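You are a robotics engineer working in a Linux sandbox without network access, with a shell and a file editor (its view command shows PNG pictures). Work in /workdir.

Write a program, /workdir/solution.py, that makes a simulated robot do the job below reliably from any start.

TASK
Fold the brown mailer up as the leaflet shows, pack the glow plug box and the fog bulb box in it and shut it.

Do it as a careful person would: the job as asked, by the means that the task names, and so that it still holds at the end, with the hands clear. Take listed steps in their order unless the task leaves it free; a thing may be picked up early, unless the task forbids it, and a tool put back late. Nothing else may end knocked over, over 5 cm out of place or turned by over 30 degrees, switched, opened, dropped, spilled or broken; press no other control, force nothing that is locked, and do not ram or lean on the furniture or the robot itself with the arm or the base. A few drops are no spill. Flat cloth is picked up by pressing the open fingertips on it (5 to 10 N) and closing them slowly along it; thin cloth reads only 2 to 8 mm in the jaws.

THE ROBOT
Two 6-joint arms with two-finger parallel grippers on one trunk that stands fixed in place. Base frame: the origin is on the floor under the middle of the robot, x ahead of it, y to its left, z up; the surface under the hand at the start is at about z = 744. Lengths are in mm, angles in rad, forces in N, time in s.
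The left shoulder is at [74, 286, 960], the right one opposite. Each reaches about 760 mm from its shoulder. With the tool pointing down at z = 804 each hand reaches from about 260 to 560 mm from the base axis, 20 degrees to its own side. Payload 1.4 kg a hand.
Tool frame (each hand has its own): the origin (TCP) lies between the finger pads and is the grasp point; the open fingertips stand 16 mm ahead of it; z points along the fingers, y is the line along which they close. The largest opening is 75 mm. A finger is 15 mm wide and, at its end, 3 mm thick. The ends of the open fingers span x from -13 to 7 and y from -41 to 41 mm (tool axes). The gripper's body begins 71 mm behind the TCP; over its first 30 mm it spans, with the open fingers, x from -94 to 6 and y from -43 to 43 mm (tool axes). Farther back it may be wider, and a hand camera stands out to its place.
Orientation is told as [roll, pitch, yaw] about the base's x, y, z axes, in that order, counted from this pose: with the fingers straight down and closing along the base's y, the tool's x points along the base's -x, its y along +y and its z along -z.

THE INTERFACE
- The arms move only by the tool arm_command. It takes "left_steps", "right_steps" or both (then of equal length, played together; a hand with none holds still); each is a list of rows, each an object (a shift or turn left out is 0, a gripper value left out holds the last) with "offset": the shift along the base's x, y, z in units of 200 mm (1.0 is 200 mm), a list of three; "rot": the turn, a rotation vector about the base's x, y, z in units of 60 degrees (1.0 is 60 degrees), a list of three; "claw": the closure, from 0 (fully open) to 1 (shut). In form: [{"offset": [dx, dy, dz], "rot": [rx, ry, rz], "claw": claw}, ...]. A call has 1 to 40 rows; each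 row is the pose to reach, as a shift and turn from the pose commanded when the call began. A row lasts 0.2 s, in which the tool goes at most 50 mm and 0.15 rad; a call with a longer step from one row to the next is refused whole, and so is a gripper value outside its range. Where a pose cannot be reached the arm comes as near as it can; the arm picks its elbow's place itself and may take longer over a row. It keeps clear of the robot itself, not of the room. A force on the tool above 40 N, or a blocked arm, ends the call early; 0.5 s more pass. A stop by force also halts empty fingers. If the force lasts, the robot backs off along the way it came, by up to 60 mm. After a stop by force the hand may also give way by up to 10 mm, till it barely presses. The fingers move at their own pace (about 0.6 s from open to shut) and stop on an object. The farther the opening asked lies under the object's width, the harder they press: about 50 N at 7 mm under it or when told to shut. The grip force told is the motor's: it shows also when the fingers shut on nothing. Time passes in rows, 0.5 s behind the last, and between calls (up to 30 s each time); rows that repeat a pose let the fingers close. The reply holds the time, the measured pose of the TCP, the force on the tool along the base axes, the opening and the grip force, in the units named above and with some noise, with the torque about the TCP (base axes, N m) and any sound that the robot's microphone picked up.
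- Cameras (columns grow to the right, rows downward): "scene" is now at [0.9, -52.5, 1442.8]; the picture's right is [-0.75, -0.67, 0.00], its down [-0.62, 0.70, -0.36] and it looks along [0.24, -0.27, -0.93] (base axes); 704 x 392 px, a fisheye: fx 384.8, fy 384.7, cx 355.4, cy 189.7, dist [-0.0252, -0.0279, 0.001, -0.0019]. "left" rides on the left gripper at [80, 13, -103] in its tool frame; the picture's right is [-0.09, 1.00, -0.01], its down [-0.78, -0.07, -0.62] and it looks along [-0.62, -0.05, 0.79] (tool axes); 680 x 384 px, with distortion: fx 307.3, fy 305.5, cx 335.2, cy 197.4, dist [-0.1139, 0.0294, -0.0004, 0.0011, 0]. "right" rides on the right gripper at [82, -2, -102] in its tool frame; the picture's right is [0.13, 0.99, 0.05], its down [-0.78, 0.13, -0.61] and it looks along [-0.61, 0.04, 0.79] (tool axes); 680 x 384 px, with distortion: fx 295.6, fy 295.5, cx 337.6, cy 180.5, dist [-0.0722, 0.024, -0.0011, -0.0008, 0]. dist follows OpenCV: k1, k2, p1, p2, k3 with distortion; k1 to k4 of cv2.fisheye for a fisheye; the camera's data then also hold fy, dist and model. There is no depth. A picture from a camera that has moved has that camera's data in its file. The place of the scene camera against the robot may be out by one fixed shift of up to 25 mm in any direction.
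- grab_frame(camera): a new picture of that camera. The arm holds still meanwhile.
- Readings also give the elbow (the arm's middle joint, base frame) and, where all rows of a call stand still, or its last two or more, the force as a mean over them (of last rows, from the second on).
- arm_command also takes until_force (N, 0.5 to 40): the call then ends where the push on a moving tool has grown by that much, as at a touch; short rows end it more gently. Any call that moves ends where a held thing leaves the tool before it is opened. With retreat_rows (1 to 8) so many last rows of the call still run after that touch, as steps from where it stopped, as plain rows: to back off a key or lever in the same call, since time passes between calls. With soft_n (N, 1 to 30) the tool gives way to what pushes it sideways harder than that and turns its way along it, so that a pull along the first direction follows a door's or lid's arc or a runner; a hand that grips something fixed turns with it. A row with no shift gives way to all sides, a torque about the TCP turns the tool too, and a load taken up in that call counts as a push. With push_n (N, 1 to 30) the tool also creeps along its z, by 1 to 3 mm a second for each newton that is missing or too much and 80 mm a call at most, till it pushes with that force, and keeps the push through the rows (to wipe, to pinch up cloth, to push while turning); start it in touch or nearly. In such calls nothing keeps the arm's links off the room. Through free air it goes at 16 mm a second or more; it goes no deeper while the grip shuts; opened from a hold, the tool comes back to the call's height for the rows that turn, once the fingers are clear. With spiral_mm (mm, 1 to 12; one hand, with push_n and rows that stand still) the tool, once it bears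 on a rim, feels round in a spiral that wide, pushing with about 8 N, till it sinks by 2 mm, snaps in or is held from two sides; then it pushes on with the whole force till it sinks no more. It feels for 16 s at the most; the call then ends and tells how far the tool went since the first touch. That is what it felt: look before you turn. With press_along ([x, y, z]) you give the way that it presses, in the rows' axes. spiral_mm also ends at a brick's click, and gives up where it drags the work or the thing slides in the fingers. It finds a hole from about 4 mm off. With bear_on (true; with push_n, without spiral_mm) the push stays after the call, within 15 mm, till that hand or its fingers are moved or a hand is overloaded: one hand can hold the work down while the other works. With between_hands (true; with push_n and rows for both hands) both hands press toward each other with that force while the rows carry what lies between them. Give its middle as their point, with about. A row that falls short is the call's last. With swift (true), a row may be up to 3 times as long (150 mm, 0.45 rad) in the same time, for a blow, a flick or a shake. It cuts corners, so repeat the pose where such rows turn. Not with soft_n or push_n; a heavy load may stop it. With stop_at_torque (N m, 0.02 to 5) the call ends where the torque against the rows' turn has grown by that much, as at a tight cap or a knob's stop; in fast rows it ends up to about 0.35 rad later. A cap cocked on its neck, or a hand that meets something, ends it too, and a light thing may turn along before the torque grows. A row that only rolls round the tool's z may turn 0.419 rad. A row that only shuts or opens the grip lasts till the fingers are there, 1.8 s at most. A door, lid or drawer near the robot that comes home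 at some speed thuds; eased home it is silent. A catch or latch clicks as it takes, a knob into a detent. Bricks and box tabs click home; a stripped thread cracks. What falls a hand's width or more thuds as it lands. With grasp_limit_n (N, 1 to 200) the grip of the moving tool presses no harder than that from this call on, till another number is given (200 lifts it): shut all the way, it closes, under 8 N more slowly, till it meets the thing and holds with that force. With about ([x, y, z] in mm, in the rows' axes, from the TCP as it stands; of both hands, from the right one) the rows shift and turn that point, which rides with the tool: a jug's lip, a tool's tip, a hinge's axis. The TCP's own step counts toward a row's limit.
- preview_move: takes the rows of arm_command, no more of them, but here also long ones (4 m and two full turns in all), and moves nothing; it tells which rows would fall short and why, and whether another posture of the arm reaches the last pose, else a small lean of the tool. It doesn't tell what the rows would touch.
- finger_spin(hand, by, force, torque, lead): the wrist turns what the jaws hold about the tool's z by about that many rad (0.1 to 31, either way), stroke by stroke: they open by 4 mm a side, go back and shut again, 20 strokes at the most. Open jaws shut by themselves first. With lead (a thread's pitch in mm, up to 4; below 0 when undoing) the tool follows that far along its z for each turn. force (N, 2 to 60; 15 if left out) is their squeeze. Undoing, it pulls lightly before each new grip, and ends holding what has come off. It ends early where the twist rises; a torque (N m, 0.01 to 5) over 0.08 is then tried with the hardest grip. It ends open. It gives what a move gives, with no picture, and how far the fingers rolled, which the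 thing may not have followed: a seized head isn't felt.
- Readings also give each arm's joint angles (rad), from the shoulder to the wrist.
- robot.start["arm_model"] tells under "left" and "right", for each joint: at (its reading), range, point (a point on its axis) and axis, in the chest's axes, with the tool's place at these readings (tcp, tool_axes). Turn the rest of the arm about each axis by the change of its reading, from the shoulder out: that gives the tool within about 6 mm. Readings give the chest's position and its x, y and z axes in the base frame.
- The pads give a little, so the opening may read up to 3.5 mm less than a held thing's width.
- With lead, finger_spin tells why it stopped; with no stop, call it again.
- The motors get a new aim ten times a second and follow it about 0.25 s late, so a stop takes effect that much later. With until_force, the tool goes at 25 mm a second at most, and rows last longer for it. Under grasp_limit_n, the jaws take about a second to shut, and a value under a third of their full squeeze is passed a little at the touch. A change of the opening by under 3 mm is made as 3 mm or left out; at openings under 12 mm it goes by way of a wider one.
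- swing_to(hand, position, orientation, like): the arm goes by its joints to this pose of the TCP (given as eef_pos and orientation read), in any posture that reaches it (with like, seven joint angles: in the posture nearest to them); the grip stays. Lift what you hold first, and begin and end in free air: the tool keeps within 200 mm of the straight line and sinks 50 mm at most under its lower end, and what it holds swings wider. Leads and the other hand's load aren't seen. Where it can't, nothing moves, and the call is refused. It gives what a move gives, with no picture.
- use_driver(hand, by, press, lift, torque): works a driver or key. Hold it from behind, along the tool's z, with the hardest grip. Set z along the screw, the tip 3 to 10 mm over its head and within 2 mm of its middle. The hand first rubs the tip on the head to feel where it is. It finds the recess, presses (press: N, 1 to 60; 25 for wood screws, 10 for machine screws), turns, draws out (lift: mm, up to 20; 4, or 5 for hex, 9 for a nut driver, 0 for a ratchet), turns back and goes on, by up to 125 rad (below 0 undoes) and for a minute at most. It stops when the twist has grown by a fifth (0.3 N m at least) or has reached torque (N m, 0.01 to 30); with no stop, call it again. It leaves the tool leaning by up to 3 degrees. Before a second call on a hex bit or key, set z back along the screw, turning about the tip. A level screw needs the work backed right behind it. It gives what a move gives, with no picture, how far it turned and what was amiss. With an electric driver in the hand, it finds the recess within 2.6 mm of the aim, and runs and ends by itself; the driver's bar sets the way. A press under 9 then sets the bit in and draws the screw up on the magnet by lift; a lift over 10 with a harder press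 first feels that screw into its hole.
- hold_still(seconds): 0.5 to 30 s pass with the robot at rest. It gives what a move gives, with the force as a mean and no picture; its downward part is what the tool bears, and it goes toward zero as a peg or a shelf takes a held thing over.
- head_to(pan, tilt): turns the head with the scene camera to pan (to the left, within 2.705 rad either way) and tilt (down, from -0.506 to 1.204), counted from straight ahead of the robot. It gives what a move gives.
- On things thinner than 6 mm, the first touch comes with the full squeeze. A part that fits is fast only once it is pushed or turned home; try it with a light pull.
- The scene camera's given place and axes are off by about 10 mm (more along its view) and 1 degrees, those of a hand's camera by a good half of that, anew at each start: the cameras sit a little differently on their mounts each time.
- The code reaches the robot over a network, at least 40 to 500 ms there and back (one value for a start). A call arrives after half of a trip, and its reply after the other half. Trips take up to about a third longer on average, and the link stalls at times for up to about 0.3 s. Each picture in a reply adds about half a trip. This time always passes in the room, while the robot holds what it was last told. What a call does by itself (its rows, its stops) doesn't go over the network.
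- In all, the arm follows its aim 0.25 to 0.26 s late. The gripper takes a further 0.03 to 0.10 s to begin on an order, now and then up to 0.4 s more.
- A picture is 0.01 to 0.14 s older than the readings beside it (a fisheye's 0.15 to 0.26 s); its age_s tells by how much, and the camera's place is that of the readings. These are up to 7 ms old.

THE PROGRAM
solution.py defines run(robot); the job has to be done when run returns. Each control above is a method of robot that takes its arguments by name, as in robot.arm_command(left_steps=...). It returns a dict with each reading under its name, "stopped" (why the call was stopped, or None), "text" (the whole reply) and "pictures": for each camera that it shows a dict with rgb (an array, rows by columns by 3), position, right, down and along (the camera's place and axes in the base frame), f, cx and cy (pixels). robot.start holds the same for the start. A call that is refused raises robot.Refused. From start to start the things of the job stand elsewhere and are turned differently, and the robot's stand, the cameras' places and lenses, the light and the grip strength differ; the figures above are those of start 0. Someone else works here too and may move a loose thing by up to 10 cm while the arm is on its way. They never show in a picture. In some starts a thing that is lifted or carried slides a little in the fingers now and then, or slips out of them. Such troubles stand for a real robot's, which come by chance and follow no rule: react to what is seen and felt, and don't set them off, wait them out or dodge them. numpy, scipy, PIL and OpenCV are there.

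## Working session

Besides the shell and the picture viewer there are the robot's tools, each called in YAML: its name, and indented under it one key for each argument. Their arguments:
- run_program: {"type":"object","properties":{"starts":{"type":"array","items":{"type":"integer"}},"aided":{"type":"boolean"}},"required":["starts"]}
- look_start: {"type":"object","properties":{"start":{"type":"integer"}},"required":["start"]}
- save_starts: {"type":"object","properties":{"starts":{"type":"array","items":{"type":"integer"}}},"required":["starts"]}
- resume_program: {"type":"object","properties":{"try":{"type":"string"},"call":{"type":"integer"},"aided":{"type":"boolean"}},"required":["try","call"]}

Start 0 reads:
time_s: 0.0
left_eef_pos: [269.0, 46.5, 957.2]
left_orientation: [-0.011, 0.0, -0.009]
left_wrist_force: [-0.7, 0.4, -0.3]
left_torque: [-0.01, 0.01, 0.01]
left_gripper_width: 75.2
left_finger_force: 0.2
left_joint angles: [0.784, 0.326, 0.0, 1.534, 1.274, 1.564, 0.775]
left_elbow: [134.0, 225.8, 1209.9]
right_eef_pos: [308.6, -246.2, 987.3]
right_orientation: [0.007, -0.003, 0.007]
right_wrist_force: [-0.5, -0.5, 0.0]
right_torque: [0.0, -0.01, 0.0]
right_gripper_width: 75.2
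right_finger_force: 0.0
right_joint angles: [0.18, 0.093, 0.0, 1.698, 1.347, 1.566, 0.171]
right_elbow: [104.2, -292.1, 1222.8]
chest position: [0.2, 0.0, 959.9]
chest axes: [[1.0, 0.0, 0.0], [0.0, 1.0, 0.0], [0.0, 0.0, 1.0]]
head pan, tilt: [-0.843, 1.201]
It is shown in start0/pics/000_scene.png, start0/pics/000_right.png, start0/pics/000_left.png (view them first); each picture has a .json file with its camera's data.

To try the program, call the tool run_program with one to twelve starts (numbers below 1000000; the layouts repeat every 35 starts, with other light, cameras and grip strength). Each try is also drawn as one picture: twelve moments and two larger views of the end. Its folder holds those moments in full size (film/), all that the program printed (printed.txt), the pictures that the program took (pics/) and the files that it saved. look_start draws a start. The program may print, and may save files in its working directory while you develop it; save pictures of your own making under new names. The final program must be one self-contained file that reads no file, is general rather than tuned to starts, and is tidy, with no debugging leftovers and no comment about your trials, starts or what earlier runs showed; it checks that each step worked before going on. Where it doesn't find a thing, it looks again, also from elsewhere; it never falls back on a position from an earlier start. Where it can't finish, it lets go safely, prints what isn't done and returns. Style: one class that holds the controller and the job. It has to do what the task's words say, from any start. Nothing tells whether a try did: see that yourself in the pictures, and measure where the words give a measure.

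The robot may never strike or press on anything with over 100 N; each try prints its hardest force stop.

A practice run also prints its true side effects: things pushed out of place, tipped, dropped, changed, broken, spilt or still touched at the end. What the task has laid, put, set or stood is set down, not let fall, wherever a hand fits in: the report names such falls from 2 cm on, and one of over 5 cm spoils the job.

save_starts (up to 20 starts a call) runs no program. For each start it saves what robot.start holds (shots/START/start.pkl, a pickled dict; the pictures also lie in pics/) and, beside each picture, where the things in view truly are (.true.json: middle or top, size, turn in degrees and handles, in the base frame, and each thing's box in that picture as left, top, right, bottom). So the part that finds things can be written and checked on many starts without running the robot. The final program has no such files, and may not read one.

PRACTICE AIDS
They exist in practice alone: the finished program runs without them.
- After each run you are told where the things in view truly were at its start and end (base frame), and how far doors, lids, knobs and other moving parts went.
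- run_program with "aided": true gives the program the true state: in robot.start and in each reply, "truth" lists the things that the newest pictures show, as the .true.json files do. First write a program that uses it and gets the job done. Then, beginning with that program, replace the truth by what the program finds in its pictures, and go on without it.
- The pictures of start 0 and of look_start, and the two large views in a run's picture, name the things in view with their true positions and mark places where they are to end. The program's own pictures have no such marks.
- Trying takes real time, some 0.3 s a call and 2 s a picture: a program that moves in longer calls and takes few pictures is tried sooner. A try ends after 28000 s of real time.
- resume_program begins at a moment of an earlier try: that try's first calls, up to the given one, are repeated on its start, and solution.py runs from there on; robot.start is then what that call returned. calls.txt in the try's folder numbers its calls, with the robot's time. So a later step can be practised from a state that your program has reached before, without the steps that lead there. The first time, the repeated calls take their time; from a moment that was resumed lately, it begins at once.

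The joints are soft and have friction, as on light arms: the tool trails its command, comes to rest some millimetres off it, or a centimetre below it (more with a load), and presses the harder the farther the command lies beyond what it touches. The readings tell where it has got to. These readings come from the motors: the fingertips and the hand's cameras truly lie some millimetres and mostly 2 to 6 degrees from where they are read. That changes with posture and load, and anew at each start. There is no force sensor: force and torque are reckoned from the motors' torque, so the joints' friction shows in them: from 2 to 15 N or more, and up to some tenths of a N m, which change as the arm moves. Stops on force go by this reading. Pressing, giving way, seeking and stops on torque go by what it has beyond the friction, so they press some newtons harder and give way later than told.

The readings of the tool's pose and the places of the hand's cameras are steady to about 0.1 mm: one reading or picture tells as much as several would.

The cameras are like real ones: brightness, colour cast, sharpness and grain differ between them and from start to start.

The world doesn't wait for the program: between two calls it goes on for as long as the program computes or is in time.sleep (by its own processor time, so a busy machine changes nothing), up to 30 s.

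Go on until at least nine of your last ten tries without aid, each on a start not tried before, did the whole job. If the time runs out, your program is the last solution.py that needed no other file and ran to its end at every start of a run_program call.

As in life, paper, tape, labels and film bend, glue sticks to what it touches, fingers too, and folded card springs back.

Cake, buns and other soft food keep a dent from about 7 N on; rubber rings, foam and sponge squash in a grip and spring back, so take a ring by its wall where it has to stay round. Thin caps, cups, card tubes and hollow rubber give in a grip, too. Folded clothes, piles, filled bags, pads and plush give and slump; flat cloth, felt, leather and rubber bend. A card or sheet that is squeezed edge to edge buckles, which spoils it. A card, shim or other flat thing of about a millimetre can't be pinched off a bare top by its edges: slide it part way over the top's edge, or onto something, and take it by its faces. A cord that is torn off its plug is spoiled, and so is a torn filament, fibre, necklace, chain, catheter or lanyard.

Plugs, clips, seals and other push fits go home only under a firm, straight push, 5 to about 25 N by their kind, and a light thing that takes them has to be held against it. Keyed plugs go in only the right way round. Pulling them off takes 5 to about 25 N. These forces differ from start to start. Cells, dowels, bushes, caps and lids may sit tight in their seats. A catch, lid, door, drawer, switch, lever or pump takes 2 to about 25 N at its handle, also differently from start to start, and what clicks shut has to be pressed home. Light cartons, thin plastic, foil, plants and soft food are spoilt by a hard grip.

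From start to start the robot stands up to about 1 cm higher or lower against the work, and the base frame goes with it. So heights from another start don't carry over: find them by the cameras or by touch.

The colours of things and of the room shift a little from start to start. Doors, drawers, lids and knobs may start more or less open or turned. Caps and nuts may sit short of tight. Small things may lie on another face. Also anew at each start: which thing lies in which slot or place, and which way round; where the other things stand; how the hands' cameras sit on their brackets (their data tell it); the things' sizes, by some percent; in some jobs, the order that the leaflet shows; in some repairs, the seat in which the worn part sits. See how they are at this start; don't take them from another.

```bash
cd /workdir; ls -laR . | head -50; cat start0/pics/*.json; nproc; free -g; python3 -c "import cv2, scipy, numpy; print(cv2.__version__, scipy.__version__, numpy.__version__)"
```

```text
.:
total 16
drwxr-xr-x  4 agent agent 4096 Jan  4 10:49 .
drwxr-xr-x 22 root  root  4096 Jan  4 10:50 ..
drwxr-xr-x  2 agent agent 4096 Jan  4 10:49 pics
drwxr-xr-x  3 agent agent 4096 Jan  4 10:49 start0

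./pics:
total 8
drwxr-xr-x 2 agent agent 4096 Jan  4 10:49 .
drwxr-xr-x 4 agent agent 4096 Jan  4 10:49 ..

./start0:
total 12
drwxr-xr-x 3 agent agent 4096 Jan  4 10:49 .
drwxr-xr-x 4 agent agent 4096 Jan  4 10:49 ..
drwxr-xr-x 2 agent agent 4096 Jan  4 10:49 pics

./start0/pics:
total 1192
drwxr-xr-x 2 agent agent   4096 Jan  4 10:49 .
drwxr-xr-x 3 agent agent   4096 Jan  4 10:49 ..
-rw-r--r-- 1 agent agent    274 Jan  1  1970 000_left.json
-rw-r--r-- 1 agent agent 394965 Jan  1  1970 000_left.png
-rw-r--r-- 1 agent agent    277 Jan  1  1970 000_right.json
-rw-r--r-- 1 agent agent 356711 Jan  1  1970 000_right.png
-rw-r--r-- 1 agent agent    271 Jan  1  1970 000_scene.json
-rw-r--r-- 1 agent agent 440242 Jan  1  1970 000_scene.png
{"position": [189.5, 62.6, 1060.3], "right": [0.0962, 0.9954, -0.0049], "down": [0.7827, -0.0727, 0.6182], "along": [0.615, -0.0633, -0.786], "f": 307.3, "cx": 335.2, "cy": 197.4, "fy": 305.5, "dist": [-0.1139, 0.0294, -0.0004, 0.0011, 0], "model": "radial", "age_s": 0.035}{"position": [225.7, -249.1, 1088.7], "right": [-0.1367, 0.9896, -0.0453], "down": [0.7819, 0.1359, 0.6083], "along": [0.6082, 0.0478, -0.7924], "f": 295.6, "cx": 337.6, "cy": 180.5, "fy": 295.5, "dist": [-0.0722, 0.024, -0.0011, -0.0008, 0], "model": "radial", "age_s": 0.025}{"position": [0.9, -52.5, 1442.8], "right": [-0.7462, -0.6658, 0.0], "down": [-0.6205, 0.6954, -0.3624], "along": [0.2412, -0.2704, -0.932], "f": 384.8, "cx": 355.4, "cy": 189.7, "fy": 384.7, "dist": [-0.0252, -0.0279, 0.001, -0.0019], "model": "fisheye", "age_s": 0.248}2
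               total        used        free      shared  buff/cache   available
Mem:               3           0           3           0           0           3
Swap:              0           0           0
4.12.0 1.16.1 2.3.5
```

View /workdir/start0/pics/000_scene.png

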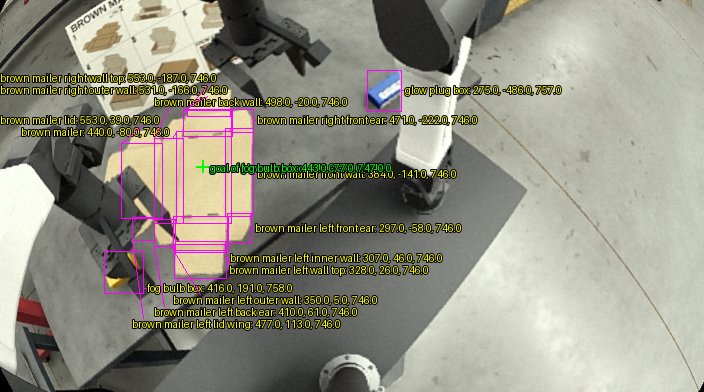

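View /workdir/start0/pics/000_right.png

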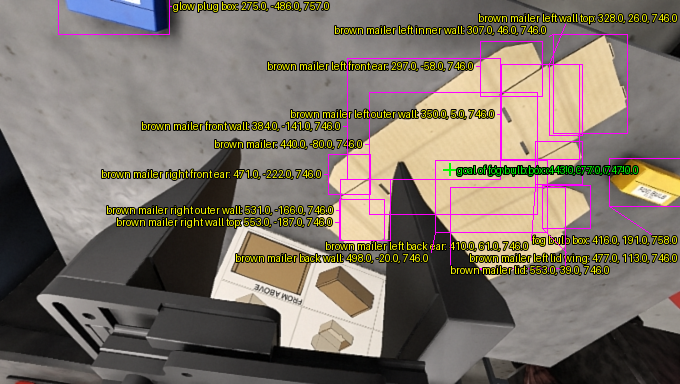

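View /workdir/start0/pics/000_left.png

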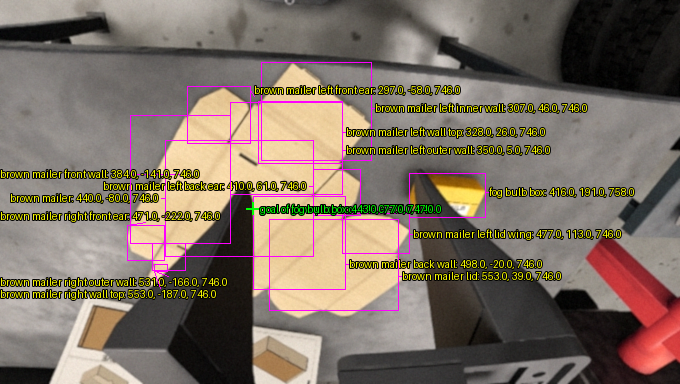

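save_starts:
  starts: [0,1,2,3,4,5,6,7,8,9,10,11,12,13,14,15,16,17,18,19]

```text
shots/0: start.pkl, pics/000_scene.true.json, pics/000_right.true.json, pics/000_left.true.json
shots/1: start.pkl, pics/000_scene.true.json, pics/000_right.true.json, pics/000_left.true.json
shots/2: start.pkl, pics/000_scene.true.json, pics/000_right.true.json, pics/000_left.true.json
shots/3: start.pkl, pics/000_scene.true.json, pics/000_right.true.json, pics/000_left.true.json
shots/4: start.pkl, pics/000_scene.true.json, pics/000_right.true.json, pics/000_left.true.json
shots/5: start.pkl, pics/000_scene.true.json, pics/000_right.true.json, pics/000_left.true.json
shots/6: start.pkl, pics/000_scene.true.json, pics/000_right.true.json, pics/000_left.true.json
shots/7: start.pkl, pics/000_scene.true.json, pics/000_right.true.json, pics/000_left.true.json
shots/8: start.pkl, pics/000_scene.true.json, pics/000_right.true.json, pics/000_left.true.json
shots/9: start.pkl, pics/000_scene.true.json, pics/000_right.true.json, pics/000_left.true.json
shots/10: start.pkl, pics/000_scene.true.json, pics/000_right.true.json, pics/000_left.true.json
shots/11: start.pkl, pics/000_scene.true.json, pics/000_right.true.json, pics/000_left.true.json
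shots/12: start.pkl, pics/000_scene.true.json, pics/000_right.true.json, pics/000_left.true.json
shots/13: start.pkl, pics/000_scene.true.json, pics/000_right.true.json, pics/000_left.true.json
shots/14: start.pkl, pics/000_scene.true.json, pics/000_right.true.json, pics/000_left.true.json
shots/15: start.pkl, pics/000_scene.true.json, pics/000_right.true.json, pics/000_left.true.json
shots/16: start.pkl, pics/000_scene.true.json, pics/000_right.true.json, pics/000_left.true.json
shots/17: start.pkl, pics/000_scene.true.json, pics/000_right.true.json, pics/000_left.true.json
shots/18: start.pkl, pics/000_scene.true.json, pics/000_right.true.json, pics/000_left.true.json
shots/19: start.pkl, pics/000_scene.true.json, pics/000_right.true.json, pics/000_left.true.json
```

look_start:
  start: 1

```text
time_s: 0.0
left_eef_pos: [313.8, 347.0, 949.8]
left_orientation: [0.005, 0.011, 0.009]
left_wrist_force: [0.8, -0.6, -0.5]
left_torque: [-0.01, -0.01, 0.01]
left_gripper_width: 75.1
left_finger_force: 0.0
left_joint angles: [-0.154, 0.127, 0.0, 1.81, 1.213, 1.578, -0.145]
left_elbow: [113.0, 308.1, 1222.1]
right_eef_pos: [301.4, -314.7, 950.6]
right_orientation: [0.0, -0.005, 0.009]
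right_wrist_force: [-0.6, 0.5, 0.0]
right_torque: [-0.03, 0.0, 0.02]
right_gripper_width: 75.1
right_finger_force: 0.0
right_joint angles: [-0.051, 0.056, 0.0, 1.885, 1.197, 1.571, -0.059]
right_elbow: [95.0, -302.0, 1224.0]
chest position: [0.1, 0.1, 960.1]
chest axes: [[1.0, -0.0001, 0.0], [0.0001, 1.0, 0.0], [0.0, 0.0, 1.0]]
head pan, tilt: [-0.578, 0.92]
pictures: runs/002_start1/pics/000_scene.png, runs/002_start1/pics/000_right.png, runs/002_start1/pics/000_left.png
```

```bash
cd /workdir; cat shots/0/pics/000_scene.true.json; echo; python3 -c "
import pickle
d=pickle.load(open('shots/0/start.pkl','rb'))
for k,v in d.items():
    if k=='pictures':
        for c,p in v.items(): print(c,{a:(b if a!='rgb' else b.shape) for a,b in p.items()})
    else: print(k,v)
"; ls shots/0/pics
```

```text
{"time_s": 0.0, "things": [{"name": "brown mailer", "centre": [440.0, -80.0, 746.0], "size": [196.0, 113.0, 3.0], "yaw": -43.0, "tilt": 0, "foot_top_z": [744.0, 747.0], "box": [176, 131, 231, 223]}, {"name": "glow plug box", "centre": [275.0, -486.0, 757.0], "size": [93.0, 42.0, 25.0], "yaw": -98.0, "tilt": 0, "foot_top_z": [744.0, 769.0], "box": [367, 70, 401, 111]}, {"name": "brown mailer inside", "top": [443.0, -77.0, 747.0], "size": [152.0, 86.0], "yaw": -43.0}, {"name": "fog bulb box", "centre": [416.0, 191.0, 758.0], "size": [78.0, 40.0, 28.0], "yaw": 78.0, "tilt": 0, "foot_top_z": [744.0, 772.0], "box": [104, 251, 143, 293]}, {"name": "brown mailer left inner wall", "centre": [307.0, 46.0, 746.0], "handles": [[293.0, 59.0, 746.0]], "moves": "turns", "axis": [0.69, 0.73, 0.0], "pivot": [326.0, 28.0, 746.0], "now": 0.0, "shut_open": [90.0, 0.0], "box": [174, 244, 226, 278]}, {"name": "brown mailer left wall top", "centre": [328.0, 26.0, 746.0], "moves": "turns", "axis": [0.69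, 0.73, 0.0], "pivot": [330.0, 24.0, 746.0], "now": 0.0, "shut_open": [90.0, 0.0], "box": [175, 241, 225, 252]}, {"name": "brown mailer left outer wall", "centre": [350.0, 5.0, 746.0], "moves": "turns", "axis": [0.69, 0.73, 0.0], "pivot": [369.0, -13.0, 746.0], "now": -0.0, "shut_open": [90.0, 0.0], "box": [173, 216, 228, 250]}, {"name": "brown mailer left front ear", "centre": [297.0, -58.0, 746.0], "handles": [[286.0, -41.0, 746.0]], "moves": "turns", "axis": [0.69, 0.73, 0.0], "pivot": [314.0, -76.0, 746.0], "now": -0.0, "shut_open": [90.0, 0.0], "box": [227, 213, 251, 243]}, {"name": "brown mailer left back ear", "centre": [410.0, 61.0, 746.0], "handles": [[392.0, 72.0, 746.0]], "moves": "turns", "axis": [0.69, 0.73, 0.0], "pivot": [429.0, 46.0, 746.0], "now": 0.0, "shut_open": [90.0, 0.0], "box": [154, 219, 175, 246]}, {"name": "brown mailer front wall", "centre": [384.0, -141.0, 746.0], "moves": "turns", "axis": [-0.73, 0.69, 0.0], "pivot": [402.0, -121.0, 746.0], "now": 0.0, "shut_open": [90.0, 0.0], "box": [225, 128, 253, 216]}, {"name": "brown mailer right front ear", "centre": [471.0, -222.0, 746.0], "handles": [[488.0, -233.0, 746.0]], "moves": "turns", "axis": [-0.69, -0.73, 0.0], "pivot": [452.0, -206.0, 746.0], "now": -0.0, "shut_open": [90.0, 0.0], "box": [231, 109, 253, 132]}, {"name": "brown mailer left lid wing", "centre": [477.0, 113.0, 746.0], "handles": [[473.0, 134.0, 746.0]], "moves": "turns", "axis": [0.69, 0.73, 0.0], "pivot": [489.0, 98.0, 746.0], "now": 0.0, "shut_open": [90.0, 0.0], "box": [132, 217, 154, 240]}, {"name": "brown mailer back wall", "centre": [498.0, -20.0, 746.0], "moves": "turns", "axis": [0.73, -0.69, 0.0], "pivot": [479.0, -39.0, 746.0], "now": -0.0, "shut_open": [90.0, 0.0], "box": [154, 138, 183, 223]}, {"name": "brown mailer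 right outer wall", "centre": [531.0, -166.0, 746.0], "moves": "turns", "axis": [-0.69, -0.73, 0.0], "pivot": [512.0, -148.0, 746.0], "now": -0.0, "shut_open": [90.0, 0.0], "box": [183, 110, 232, 136]}, {"name": "brown mailer right wall top", "centre": [553.0, -187.0, 746.0], "moves": "turns", "axis": [-0.69, -0.73, 0.0], "pivot": [550.0, -184.0, 746.0], "now": 0.0, "shut_open": [90.0, 0.0], "box": [187, 109, 230, 116]}, {"name": "brown mailer lid", "centre": [553.0, 39.0, 746.0], "moves": "turns", "axis": [0.73, -0.69, 0.0], "pivot": [516.0, -1.0, 746.0], "now": -0.0, "shut_open": [90.0, 0.0], "box": [121, 143, 162, 218]}]}
stopped None
text time_s: 0.0
left_eef_pos: [269.0, 46.5, 957.2]
left_orientation: [-0.011, 0.0, -0.009]
left_wrist_force: [-0.7, 0.4, -0.3]
left_torque: [-0.01, 0.01, 0.01]
left_gripper_width: 75.2
left_finger_force: 0.2
left_joint angles: [0.784, 0.326, 0.0, 1.534, 1.274, 1.564, 0.775]
left_elbow: [134.0, 225.8, 1209.9]
right_eef_pos: [308.6, -246.2, 987.3]
right_orientation: [0.007, -0.003, 0.007]
right_wrist_force: [-0.5, -0.5, 0.0]
right_torque: [0.0, -0.01, 0.0]
right_gripper_width: 75.2
right_finger_force: 0.0
right_joint angles: [0.18, 0.093, 0.0, 1.698, 1.347, 1.566, 0.171]
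right_elbow: [104.2, -292.1, 1222.8]
chest position: [0.2, 0.0, 959.9]
chest axes: [[1.0, 0.0, 0.0], [0.0, 1.0, 0.0], [0.0, 0.0, 1.0]]
head pan, tilt: [-0.843, 1.201]
time_s 0.0
left_eef_pos [269.0, 46.5, 957.2]
left_orientation [-0.011, 0.0, -0.009]
left_wrist_force [-0.7, 0.4, -0.3]
left_torque [-0.01, 0.01, 0.01]
left_gripper_width 75.2
left_finger_force 0.2
left_joint angles [0.784, 0.326, 0.0, 1.534, 1.274, 1.564, 0.775]
left_elbow [134.0, 225.8, 1209.9]
right_eef_pos [308.6, -246.2, 987.3]
right_orientation [0.007, -0.003, 0.007]
right_wrist_force [-0.5, -0.5, 0.0]
right_torque [0.0, -0.01, 0.0]
right_gripper_width 75.2
right_finger_force 0.0
right_joint angles [0.18, 0.093, 0.0, 1.698, 1.347, 1.566, 0.171]
right_elbow [104.2, -292.1, 1222.8]
chest position [0.2, 0.0, 959.9]
chest axes [[1.0, 0.0, 0.0], [0.0, 1.0, 0.0], [0.0, 0.0, 1.0]]
head pan, tilt [-0.843, 1.201]
scene {'position': array([ 9.0000e-01, -5.2500e+01,  1.4428e+03]), 'right': array([-0.7462, -0.6658,  0.    ]), 'down': array([-0.6205,  0.6954, -0.3624]), 'along': array([ 0.2412, -0.2704, -0.932 ]), 'f': 384.8, 'cx': 355.4, 'cy': 189.7, 'fy': 384.7, 'dist': array([-0.0252, -0.0279,  0.001 , -0.0019]), 'model': 'fisheye', 'age_s': 0.248, 'rgb': (392, 704, 3)}
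right {'position': array([ 225.7, -249.1, 1088.7]), 'right': array([-0.1367,  0.9896, -0.0453]), 'down': array([0.7819, 0.1359, 0.6083]), 'along': array([ 0.6082,  0.0478, -0.7924]), 'f': 295.6, 'cx': 337.6, 'cy': 180.5, 'fy': 295.5, 'dist': array([-0.0722,  0.024 , -0.0011, -0.0008,  0.    ]), 'model': 'radial', 'age_s': 0.025, 'rgb': (384, 680, 3)}
left {'position': array([ 189.5,   62.6, 1060.3]), 'right': array([ 0.0962,  0.9954, -0.0049]), 'down': array([ 0.7827, -0.0727,  0.6182]), 'along': array([ 0.615 , -0.0633, -0.786 ]), 'f': 307.3, 'cx': 335.2, 'cy': 197.4, 'fy': 305.5, 'dist': array([-0.1139,  0.0294, -0.0004,  0.0011,  0.    ]), 'model': 'radial', 'age_s': 0.035, 'rgb': (384, 680, 3)}
arm_model {'left': {'at': [0.78418, 0.32655, 0.0, 1.5338, 1.27392, 1.56399, 0.7751], 'range': [[-2.58309, 3.01942], [-1.53589, 2.05949], [0.0, 0.0], [0.03491, 3.05433], [-1.53589, 1.53589], [0.03491, 3.10669], [-2.05949, 2.05949]], 'point': [[60.0, 300.0, -40.9], [74.1, 285.9, 0.0], [74.1, 285.9, 0.0], [134.1, 226.1, 250.0], [312.5, 48.1, 237.6], [340.9, 19.9, 163.9], [312.9, 47.4, 128.3]], 'axis': [[0.0, 0.0, -1.0], [0.7062, 0.708, 0.0], [0.0, 0.0, 0.0], [0.7062, 0.708, 0.0], [0.7062, 0.708, 0.0], [0.708, -0.7062, 0.0073], [-0.0004, 0.01, 1.0]], 'slides': [False, False, False, False, False, False, False], 'tcp': [269.0, 46.5, -2.7], 'tool_axes': [[-1.0, 0.0091, -0.0005], [0.0091, 0.9999, -0.01], [0.0004, -0.01, -1.0]]}, 'right': {'at': [0.17925, 0.0925, 0.0, 1.69786, 1.3467, 1.56486, 0.17157], 'range': [[-2.58309, 3.01942], [-1.53589, 2.05949], [0.0, 0.0], [0.03491, 3.05433], [-1.53589, 1.53589], [0.03491, 3.10669], [-2.05949, 2.05949]], 'point': [[60.0, -300.0, -40.9], [79.7, -296.4, 0.0], [79.7, -296.4, 0.0], [103.7, -292.1, 262.9], [351.8, -247.1, 268.1], [391.0, -240.0, 194.2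], [352.3, -246.8, 158.8]], 'axis': [[0.0, 0.0, 1.0], [-0.1783, 0.984, 0.0], [0.0, 0.0, 0.0], [-0.1783, 0.984, 0.0], [-0.1783, 0.984, 0.0], [-0.984, -0.1783, -0.0045], [0.0034, 0.0066, -1.0]], 'slides': [False, False, False, False, False, False, False], 'tcp': [308.7, -246.3, 27.6], 'tool_axes': [[-1.0, -0.0076, -0.0035], [-0.0076, 1.0, 0.0066], [0.0034, 0.0066, -1.0]]}}
000_left.json
000_left.png
000_left.true.json
000_right.json
000_right.png
000_right.true.json
000_scene.json
000_scene.png
000_scene.true.json
```

save_starts:
  starts: [20,21,22,23,24,25,26,27,28,29,30,31,32,33,34]

```text
shots/20: start.pkl, pics/000_scene.true.json, pics/000_right.true.json, pics/000_left.true.json
shots/21: start.pkl, pics/000_scene.true.json, pics/000_right.true.json, pics/000_left.true.json
shots/22: start.pkl, pics/000_scene.true.json, pics/000_right.true.json, pics/000_left.true.json
shots/23: start.pkl, pics/000_scene.true.json, pics/000_right.true.json, pics/000_left.true.json
shots/24: start.pkl, pics/000_scene.true.json, pics/000_right.true.json, pics/000_left.true.json
shots/25: start.pkl, pics/000_scene.true.json, pics/000_right.true.json, pics/000_left.true.json
shots/26: start.pkl, pics/000_scene.true.json, pics/000_right.true.json, pics/000_left.true.json
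shots/27: start.pkl, pics/000_scene.true.json, pics/000_right.true.json, pics/000_left.true.json
shots/28: start.pkl, pics/000_scene.true.json, pics/000_right.true.json, pics/000_left.true.json
shots/29: start.pkl, pics/000_scene.true.json, pics/000_right.true.json, pics/000_left.true.json
shots/30: start.pkl, pics/000_scene.true.json, pics/000_right.true.json, pics/000_left.true.json
shots/31: start.pkl, pics/000_scene.true.json, pics/000_right.true.json, pics/000_left.true.json
shots/32: start.pkl, pics/000_scene.true.json, pics/000_right.true.json, pics/000_left.true.json
shots/33: start.pkl, pics/000_scene.true.json, pics/000_right.true.json, pics/000_left.true.json
shots/34: start.pkl, pics/000_scene.true.json, pics/000_right.true.json, pics/000_left.true.json
```

View /workdir/runs/002_start1/pics/000_scene.png

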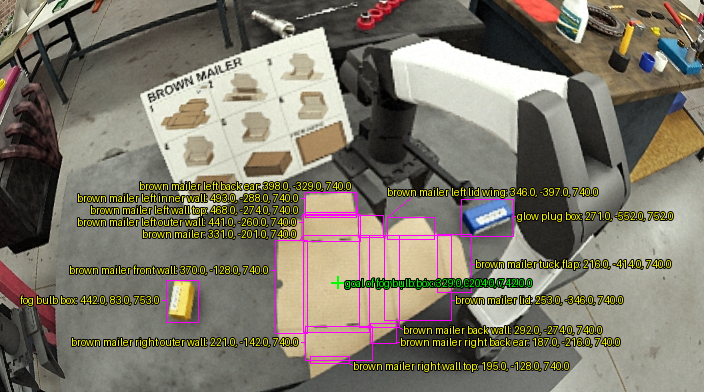

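```bash
cd /workdir; mkdir -p tmp; cat > tmp/survey.py <<'E'
import pickle, json, numpy as np, cv2
ims=[]
for s in range(35):
    d=pickle.load(open(f'shots/{s}/start.pkl','rb'))
    T={}
    for c in ['scene','left','right']:
        for t in json.load(open(f'shots/{s}/pics/000_{c}.true.json'))['things']: T[t['name']]=t
    m=T.get('brown mailer')
    bw=T.get('brown mailer back wall'); fw=T.get('brown mailer front wall')
    if bw: v=np.array(bw['centre'])-m['centre']
    else: v=np.array(m['centre'])-fw['centre']
    g=T.get('glow plug box',{}); f=T.get('fog bulb box',{})
    print(s,m['centre'],m['size'],'back dir %.0f'%np.degrees(np.arctan2(v[1],v[0])),'| G',g.get('centre'),g.get('size'),g.get('yaw'),'| F',f.get('centre'),f.get('size'),f.get('yaw'),[k for k in T if 'mailer' not in k and 'box' not in k], T.get('brown mailer inside',{}).get('size'))
    im=d['pictures']['scene']['rgb'][:,:,::-1].copy()
    cv2.putText(im,str(s),(10,40),0,1.3,(0,0,255),3)
    ims.append(cv2.resize(im,(528,294),interpolation=cv2.INTER_AREA))
ims.append(ims[0]*0)
for k in range(3):
    cv2.imwrite(f'tmp/sheet{k}.png',np.vstack([np.hstack(ims[k*12+r*3:k*12+r*3+3]) for r in range(4)]))
E
python3 tmp/survey.py
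```

```text
0 [440.0, -80.0, 746.0] [196.0, 113.0, 3.0] back dir 46 | G [275.0, -486.0, 757.0] [93.0, 42.0, 25.0] -98.0 | F [416.0, 191.0, 758.0] [78.0, 40.0, 28.0] 78.0 [] [152.0, 86.0]
1 [331.0, -201.0, 740.0] [196.0, 113.0, 3.0] back dir -118 | G [271.0, -552.0, 752.0] [104.0, 47.0, 28.0] -102.0 | F [442.0, 83.0, 753.0] [72.0, 36.0, 29.0] 148.0 [] [152.0, 86.0]Traceback (most recent call last):
  File "/workdir/tmp/survey.py", line 11, in <module>
    else: v=np.array(m['centre'])-fw['centre']
                                  ~~^^^^^^^^^^
TypeError: 'NoneType' object is not subscriptable
```

View /workdir/tmp/sheet0.png

```text
The path /workdir/tmp/sheet0.png does not exist. Please provide a valid path.
```

```bash
cd /workdir; sed -i "s/    else: v=np.array(m\['centre'\])-fw\['centre'\]/    elif fw: v=np.array(m['centre'])-fw['centre']\n    else: v=[np.nan,np.nan]; m=m or {'centre':None,'size':None}/" tmp/survey.py; python3 tmp/survey.py
```

```text
0 [440.0, -80.0, 746.0] [196.0, 113.0, 3.0] back dir 46 | G [275.0, -486.0, 757.0] [93.0, 42.0, 25.0] -98.0 | F [416.0, 191.0, 758.0] [78.0, 40.0, 28.0] 78.0 [] [152.0, 86.0]
1 [331.0, -201.0, 740.0] [196.0, 113.0, 3.0] back dir -118 | G [271.0, -552.0, 752.0] [104.0, 47.0, 28.0] -102.0 | F [442.0, 83.0, 753.0] [72.0, 36.0, 29.0] 148.0 [] [152.0, 86.0]
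2 [477.0, 58.0, 750.0] [196.0, 113.0, 3.0] back dir nan | G [550.0, -215.0, 761.0] [103.0, 46.0, 25.0] -134.0 | F [429.0, 381.0, 761.0] [71.0, 36.0, 26.0] -113.0 [] [152.0, 86.0]
3 [441.0, -128.0, 742.0] [196.0, 113.0, 3.0] back dir -8 | G [361.0, 242.0, 752.0] [103.0, 47.0, 24.0] 27.0 | F [452.0, -389.0, 755.0] [78.0, 39.0, 30.0] -133.0 [] [152.0, 86.0]
4 [480.0, -11.0, 735.0] [196.0, 113.0, 3.0] back dir nan | G [597.0, 233.0, 747.0] [103.0, 46.0, 26.0] -138.0 | F [406.0, -289.0, 747.0] [71.0, 36.0, 27.0] -134.0 [] [152.0, 86.0]
5 [391.0, -142.0, 748.0] [196.0, 113.0, 3.0] back dir -91 | G [214.0, -415.0, 759.0] [95.0, 43.0, 25.0] -144.0 | F [615.0, 74.0, 760.0] [70.0, 35.0, 27.0] -71.0 [] [152.0, 86.0]
6 [442.0, 80.0, 747.0] [196.0, 113.0, 3.0] back dir nan | G [469.0, -201.0, 758.0] [95.0, 43.0, 25.0] 140.0 | F [303.0, 317.0, 759.0] [71.0, 36.0, 26.0] 77.0 [] [152.0, 86.0]
7 [391.0, -89.0, 747.0] [196.0, 113.0, 3.0] back dir 13 | G [381.0, 216.0, 758.0] [104.0, 47.0, 25.0] 24.0 | F [411.0, -465.0, 759.0] [74.0, 37.0, 27.0] 66.0 [] [152.0, 86.0]
8 [452.0, -93.0, 745.0] [196.0, 113.0, 3.0] back dir 52 | G [510.0, 354.0, 756.0] [104.0, 47.0, 24.0] -24.0 | F [373.0, -400.0, 757.0] [80.0, 41.0, 28.0] 175.0 [] [152.0, 86.0]
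9 [363.0, 35.0, 742.0] [196.0, 113.0, 3.0] back dir 6 | G [418.0, -255.0, 753.0] [97.0, 44.0, 24.0] -132.0 | F [499.0, 424.0, 755.0] [72.0, 36.0, 28.0] 6.0 [] [152.0, 86.0]
10 [429.0, -73.0, 749.0] [196.0, 113.0, 3.0] back dir 0 | G [341.0, -331.0, 760.0] [99.0, 45.0, 24.0] 115.0 | F [407.0, 386.0, 761.0] [72.0, 37.0, 27.0] -118.0 [] [152.0, 86.0]
11 [488.0, -73.0, 734.0] [196.0, 113.0, 3.0] back dir 114 | G [489.0, 276.0, 746.0] [107.0, 48.0, 28.0] 76.0 | F [549.0, -307.0, 746.0] [73.0, 37.0, 27.0] -48.0 [] [152.0, 86.0]
12 [364.0, 80.0, 749.0] [196.0, 113.0, 3.0] back dir 0 | G [472.0, 490.0, 761.0] [97.0, 44.0, 25.0] 23.0 | F [522.0, -243.0, 763.0] [76.0, 39.0, 30.0] -119.0 [] [152.0, 86.0]
13 [372.0, 133.0, 740.0] [196.0, 113.0, 3.0] back dir -22 | G [412.0, 588.0, 751.0] [95.0, 43.0, 25.0] 84.0 | F [545.0, -161.0, 753.0] [69.0, 35.0, 30.0] -115.0 [] [152.0, 86.0]
14 [501.0, 24.0, 741.0] [196.0, 113.0, 3.0] back dir 101 | G [425.0, 344.0, 752.0] [103.0, 46.0, 26.0] 22.0 | F [317.0, -209.0, 753.0] [73.0, 37.0, 27.0] 98.0 [] [152.0, 86.0]
15 [483.0, -48.0, 734.0] [196.0, 113.0, 3.0] back dir 131 | G [474.0, 339.0, 746.0] [99.0, 44.0, 26.0] 42.0 | F [488.0, -274.0, 746.0] [76.0, 38.0, 26.0] -152.0 [] [152.0, 86.0]
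16 [426.0, -49.0, 737.0] [196.0, 113.0, 3.0] back dir -8 | G [521.0, 287.0, 750.0] [102.0, 46.0, 27.0] -20.0 | F [460.0, -373.0, 751.0] [78.0, 39.0, 30.0] 19.0 [] [152.0, 86.0]
17 [468.0, 93.0, 744.0] [196.0, 113.0, 3.0] back dir -27 | G [427.0, 344.0, 755.0] [95.0, 43.0, 26.0] -98.0 | F [669.0, -229.0, 756.0] [80.0, 41.0, 28.0] -152.0 [] [152.0, 86.0]
18 [415.0, 36.0, 742.0] [196.0, 113.0, 3.0] back dir -102 | G [532.0, -288.0, 754.0] [102.0, 46.0, 26.0] -128.0 | F [503.0, 293.0, 754.0] [77.0, 39.0, 27.0] -131.0 [] [152.0, 86.0]
19 [379.0, 104.0, 746.0] [196.0, 113.0, 3.0] back dir nan | G [560.0, 350.0, 758.0] [103.0, 47.0, 27.0] -36.0 | F [503.0, -117.0, 759.0] [70.0, 35.0, 28.0] -47.0 [] [152.0, 86.0]
20 [431.0, 46.0, 736.0] [196.0, 113.0, 3.0] back dir 87 | G [312.0, -133.0, 748.0] [99.0, 45.0, 28.0] 84.0 | F [229.0, 276.0, 748.0] [79.0, 40.0, 28.0] -4.0 [] [152.0, 86.0]
21 [407.0, -47.0, 751.0] [196.0, 113.0, 3.0] back dir -132 | G [428.0, 212.0, 762.0] [97.0, 44.0, 24.0] -118.0 | F [461.0, -366.0, 764.0] [72.0, 36.0, 27.0] 66.0 [] [152.0, 86.0]
22 [457.0, 199.0, 734.0] [196.0, 113.0, 3.0] back dir -89 | G [381.0, 423.0, 746.0] [98.0, 44.0, 27.0] -67.0 | F [614.0, -132.0, 746.0] [78.0, 39.0, 28.0] 68.0 [] [152.0, 86.0]
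23 [496.0, 146.0, 746.0] [196.0, 113.0, 3.0] back dir nan | G [424.0, 424.0, 757.0] [92.0, 42.0, 26.0] -119.0 | F [618.0, -119.0, 758.0] [76.0, 39.0, 26.0] 165.0 [] [152.0, 86.0]
24 [433.0, -140.0, 744.0] [196.0, 113.0, 3.0] back dir nan | G [579.0, 254.0, 757.0] [106.0, 48.0, 28.0] -174.0 | F [450.0, -390.0, 757.0] [77.0, 39.0, 29.0] 16.0 [] [152.0, 86.0]
25 [363.0, 59.0, 735.0] [196.0, 113.0, 3.0] back dir 46 | G [365.0, 366.0, 747.0] [95.0, 43.0, 27.0] -4.0 | F [421.0, -236.0, 749.0] [79.0, 40.0, 30.0] -159.0 [] [152.0, 86.0]
26 [480.0, -37.0, 742.0] [196.0, 113.0, 3.0] back dir 68 | G [433.0, -273.0, 754.0] [93.0, 42.0, 27.0] 112.0 | F [493.0, 328.0, 754.0] [75.0, 38.0, 27.0] 53.0 [] [152.0, 86.0]
27 [409.0, -192.0, 739.0] [196.0, 113.0, 3.0] back dir -11 | G [550.0, 66.0, 750.0] [102.0, 46.0, 25.0] -171.0 | F [222.0, -417.0, 751.0] [73.0, 37.0, 27.0] 56.0 [] [152.0, 86.0]
28 [478.0, 106.0, 739.0] [196.0, 113.0, 3.0] back dir -107 | G [527.0, -344.0, 750.0] [106.0, 48.0, 24.0] -35.0 | F [350.0, 380.0, 751.0] [71.0, 36.0, 27.0] -25.0 [] [152.0, 86.0]
29 [410.0, -109.0, 742.0] [196.0, 113.0, 3.0] back dir 108 | G [415.0, 352.0, 754.0] [95.0, 43.0, 26.0] -29.0 | F [326.0, -336.0, 755.0] [75.0, 38.0, 29.0] -94.0 [] [152.0, 86.0]
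30 [382.0, 126.0, 735.0] [196.0, 113.0, 3.0] back dir -35 | G [318.0, 349.0, 748.0] [103.0, 46.0, 28.0] 107.0 | F [450.0, -249.0, 747.0] [72.0, 36.0, 26.0] 63.0 [] [152.0, 86.0]
31 [496.0, -99.0, 740.0] [196.0, 113.0, 3.0] back dir nan | G [343.0, -334.0, 752.0] [100.0, 45.0, 27.0] 164.0 | F [550.0, 162.0, 752.0] [77.0, 39.0, 28.0] -45.0 [] [152.0, 86.0]
32 [285.0, 114.0, 748.0] [196.0, 113.0, 3.0] back dir 14 | G [276.0, 410.0, 759.0] [93.0, 42.0, 25.0] -169.0 | F [336.0, -245.0, 761.0] [72.0, 37.0, 30.0] -42.0 [] [152.0, 86.0]
33 [456.0, 67.0, 740.0] [196.0, 113.0, 3.0] back dir -83 | G [358.0, -353.0, 752.0] [101.0, 45.0, 27.0] -92.0 | F [316.0, 233.0, 751.0] [70.0, 35.0, 26.0] 177.0 [] [152.0, 86.0]
34 [430.0, -95.0, 744.0] [196.0, 113.0, 3.0] back dir nan | G [399.0, -393.0, 756.0] [104.0, 47.0, 26.0] 30.0 | F [671.0, 24.0, 757.0] [79.0, 40.0, 29.0] -78.0 [] [152.0, 86.0]
```

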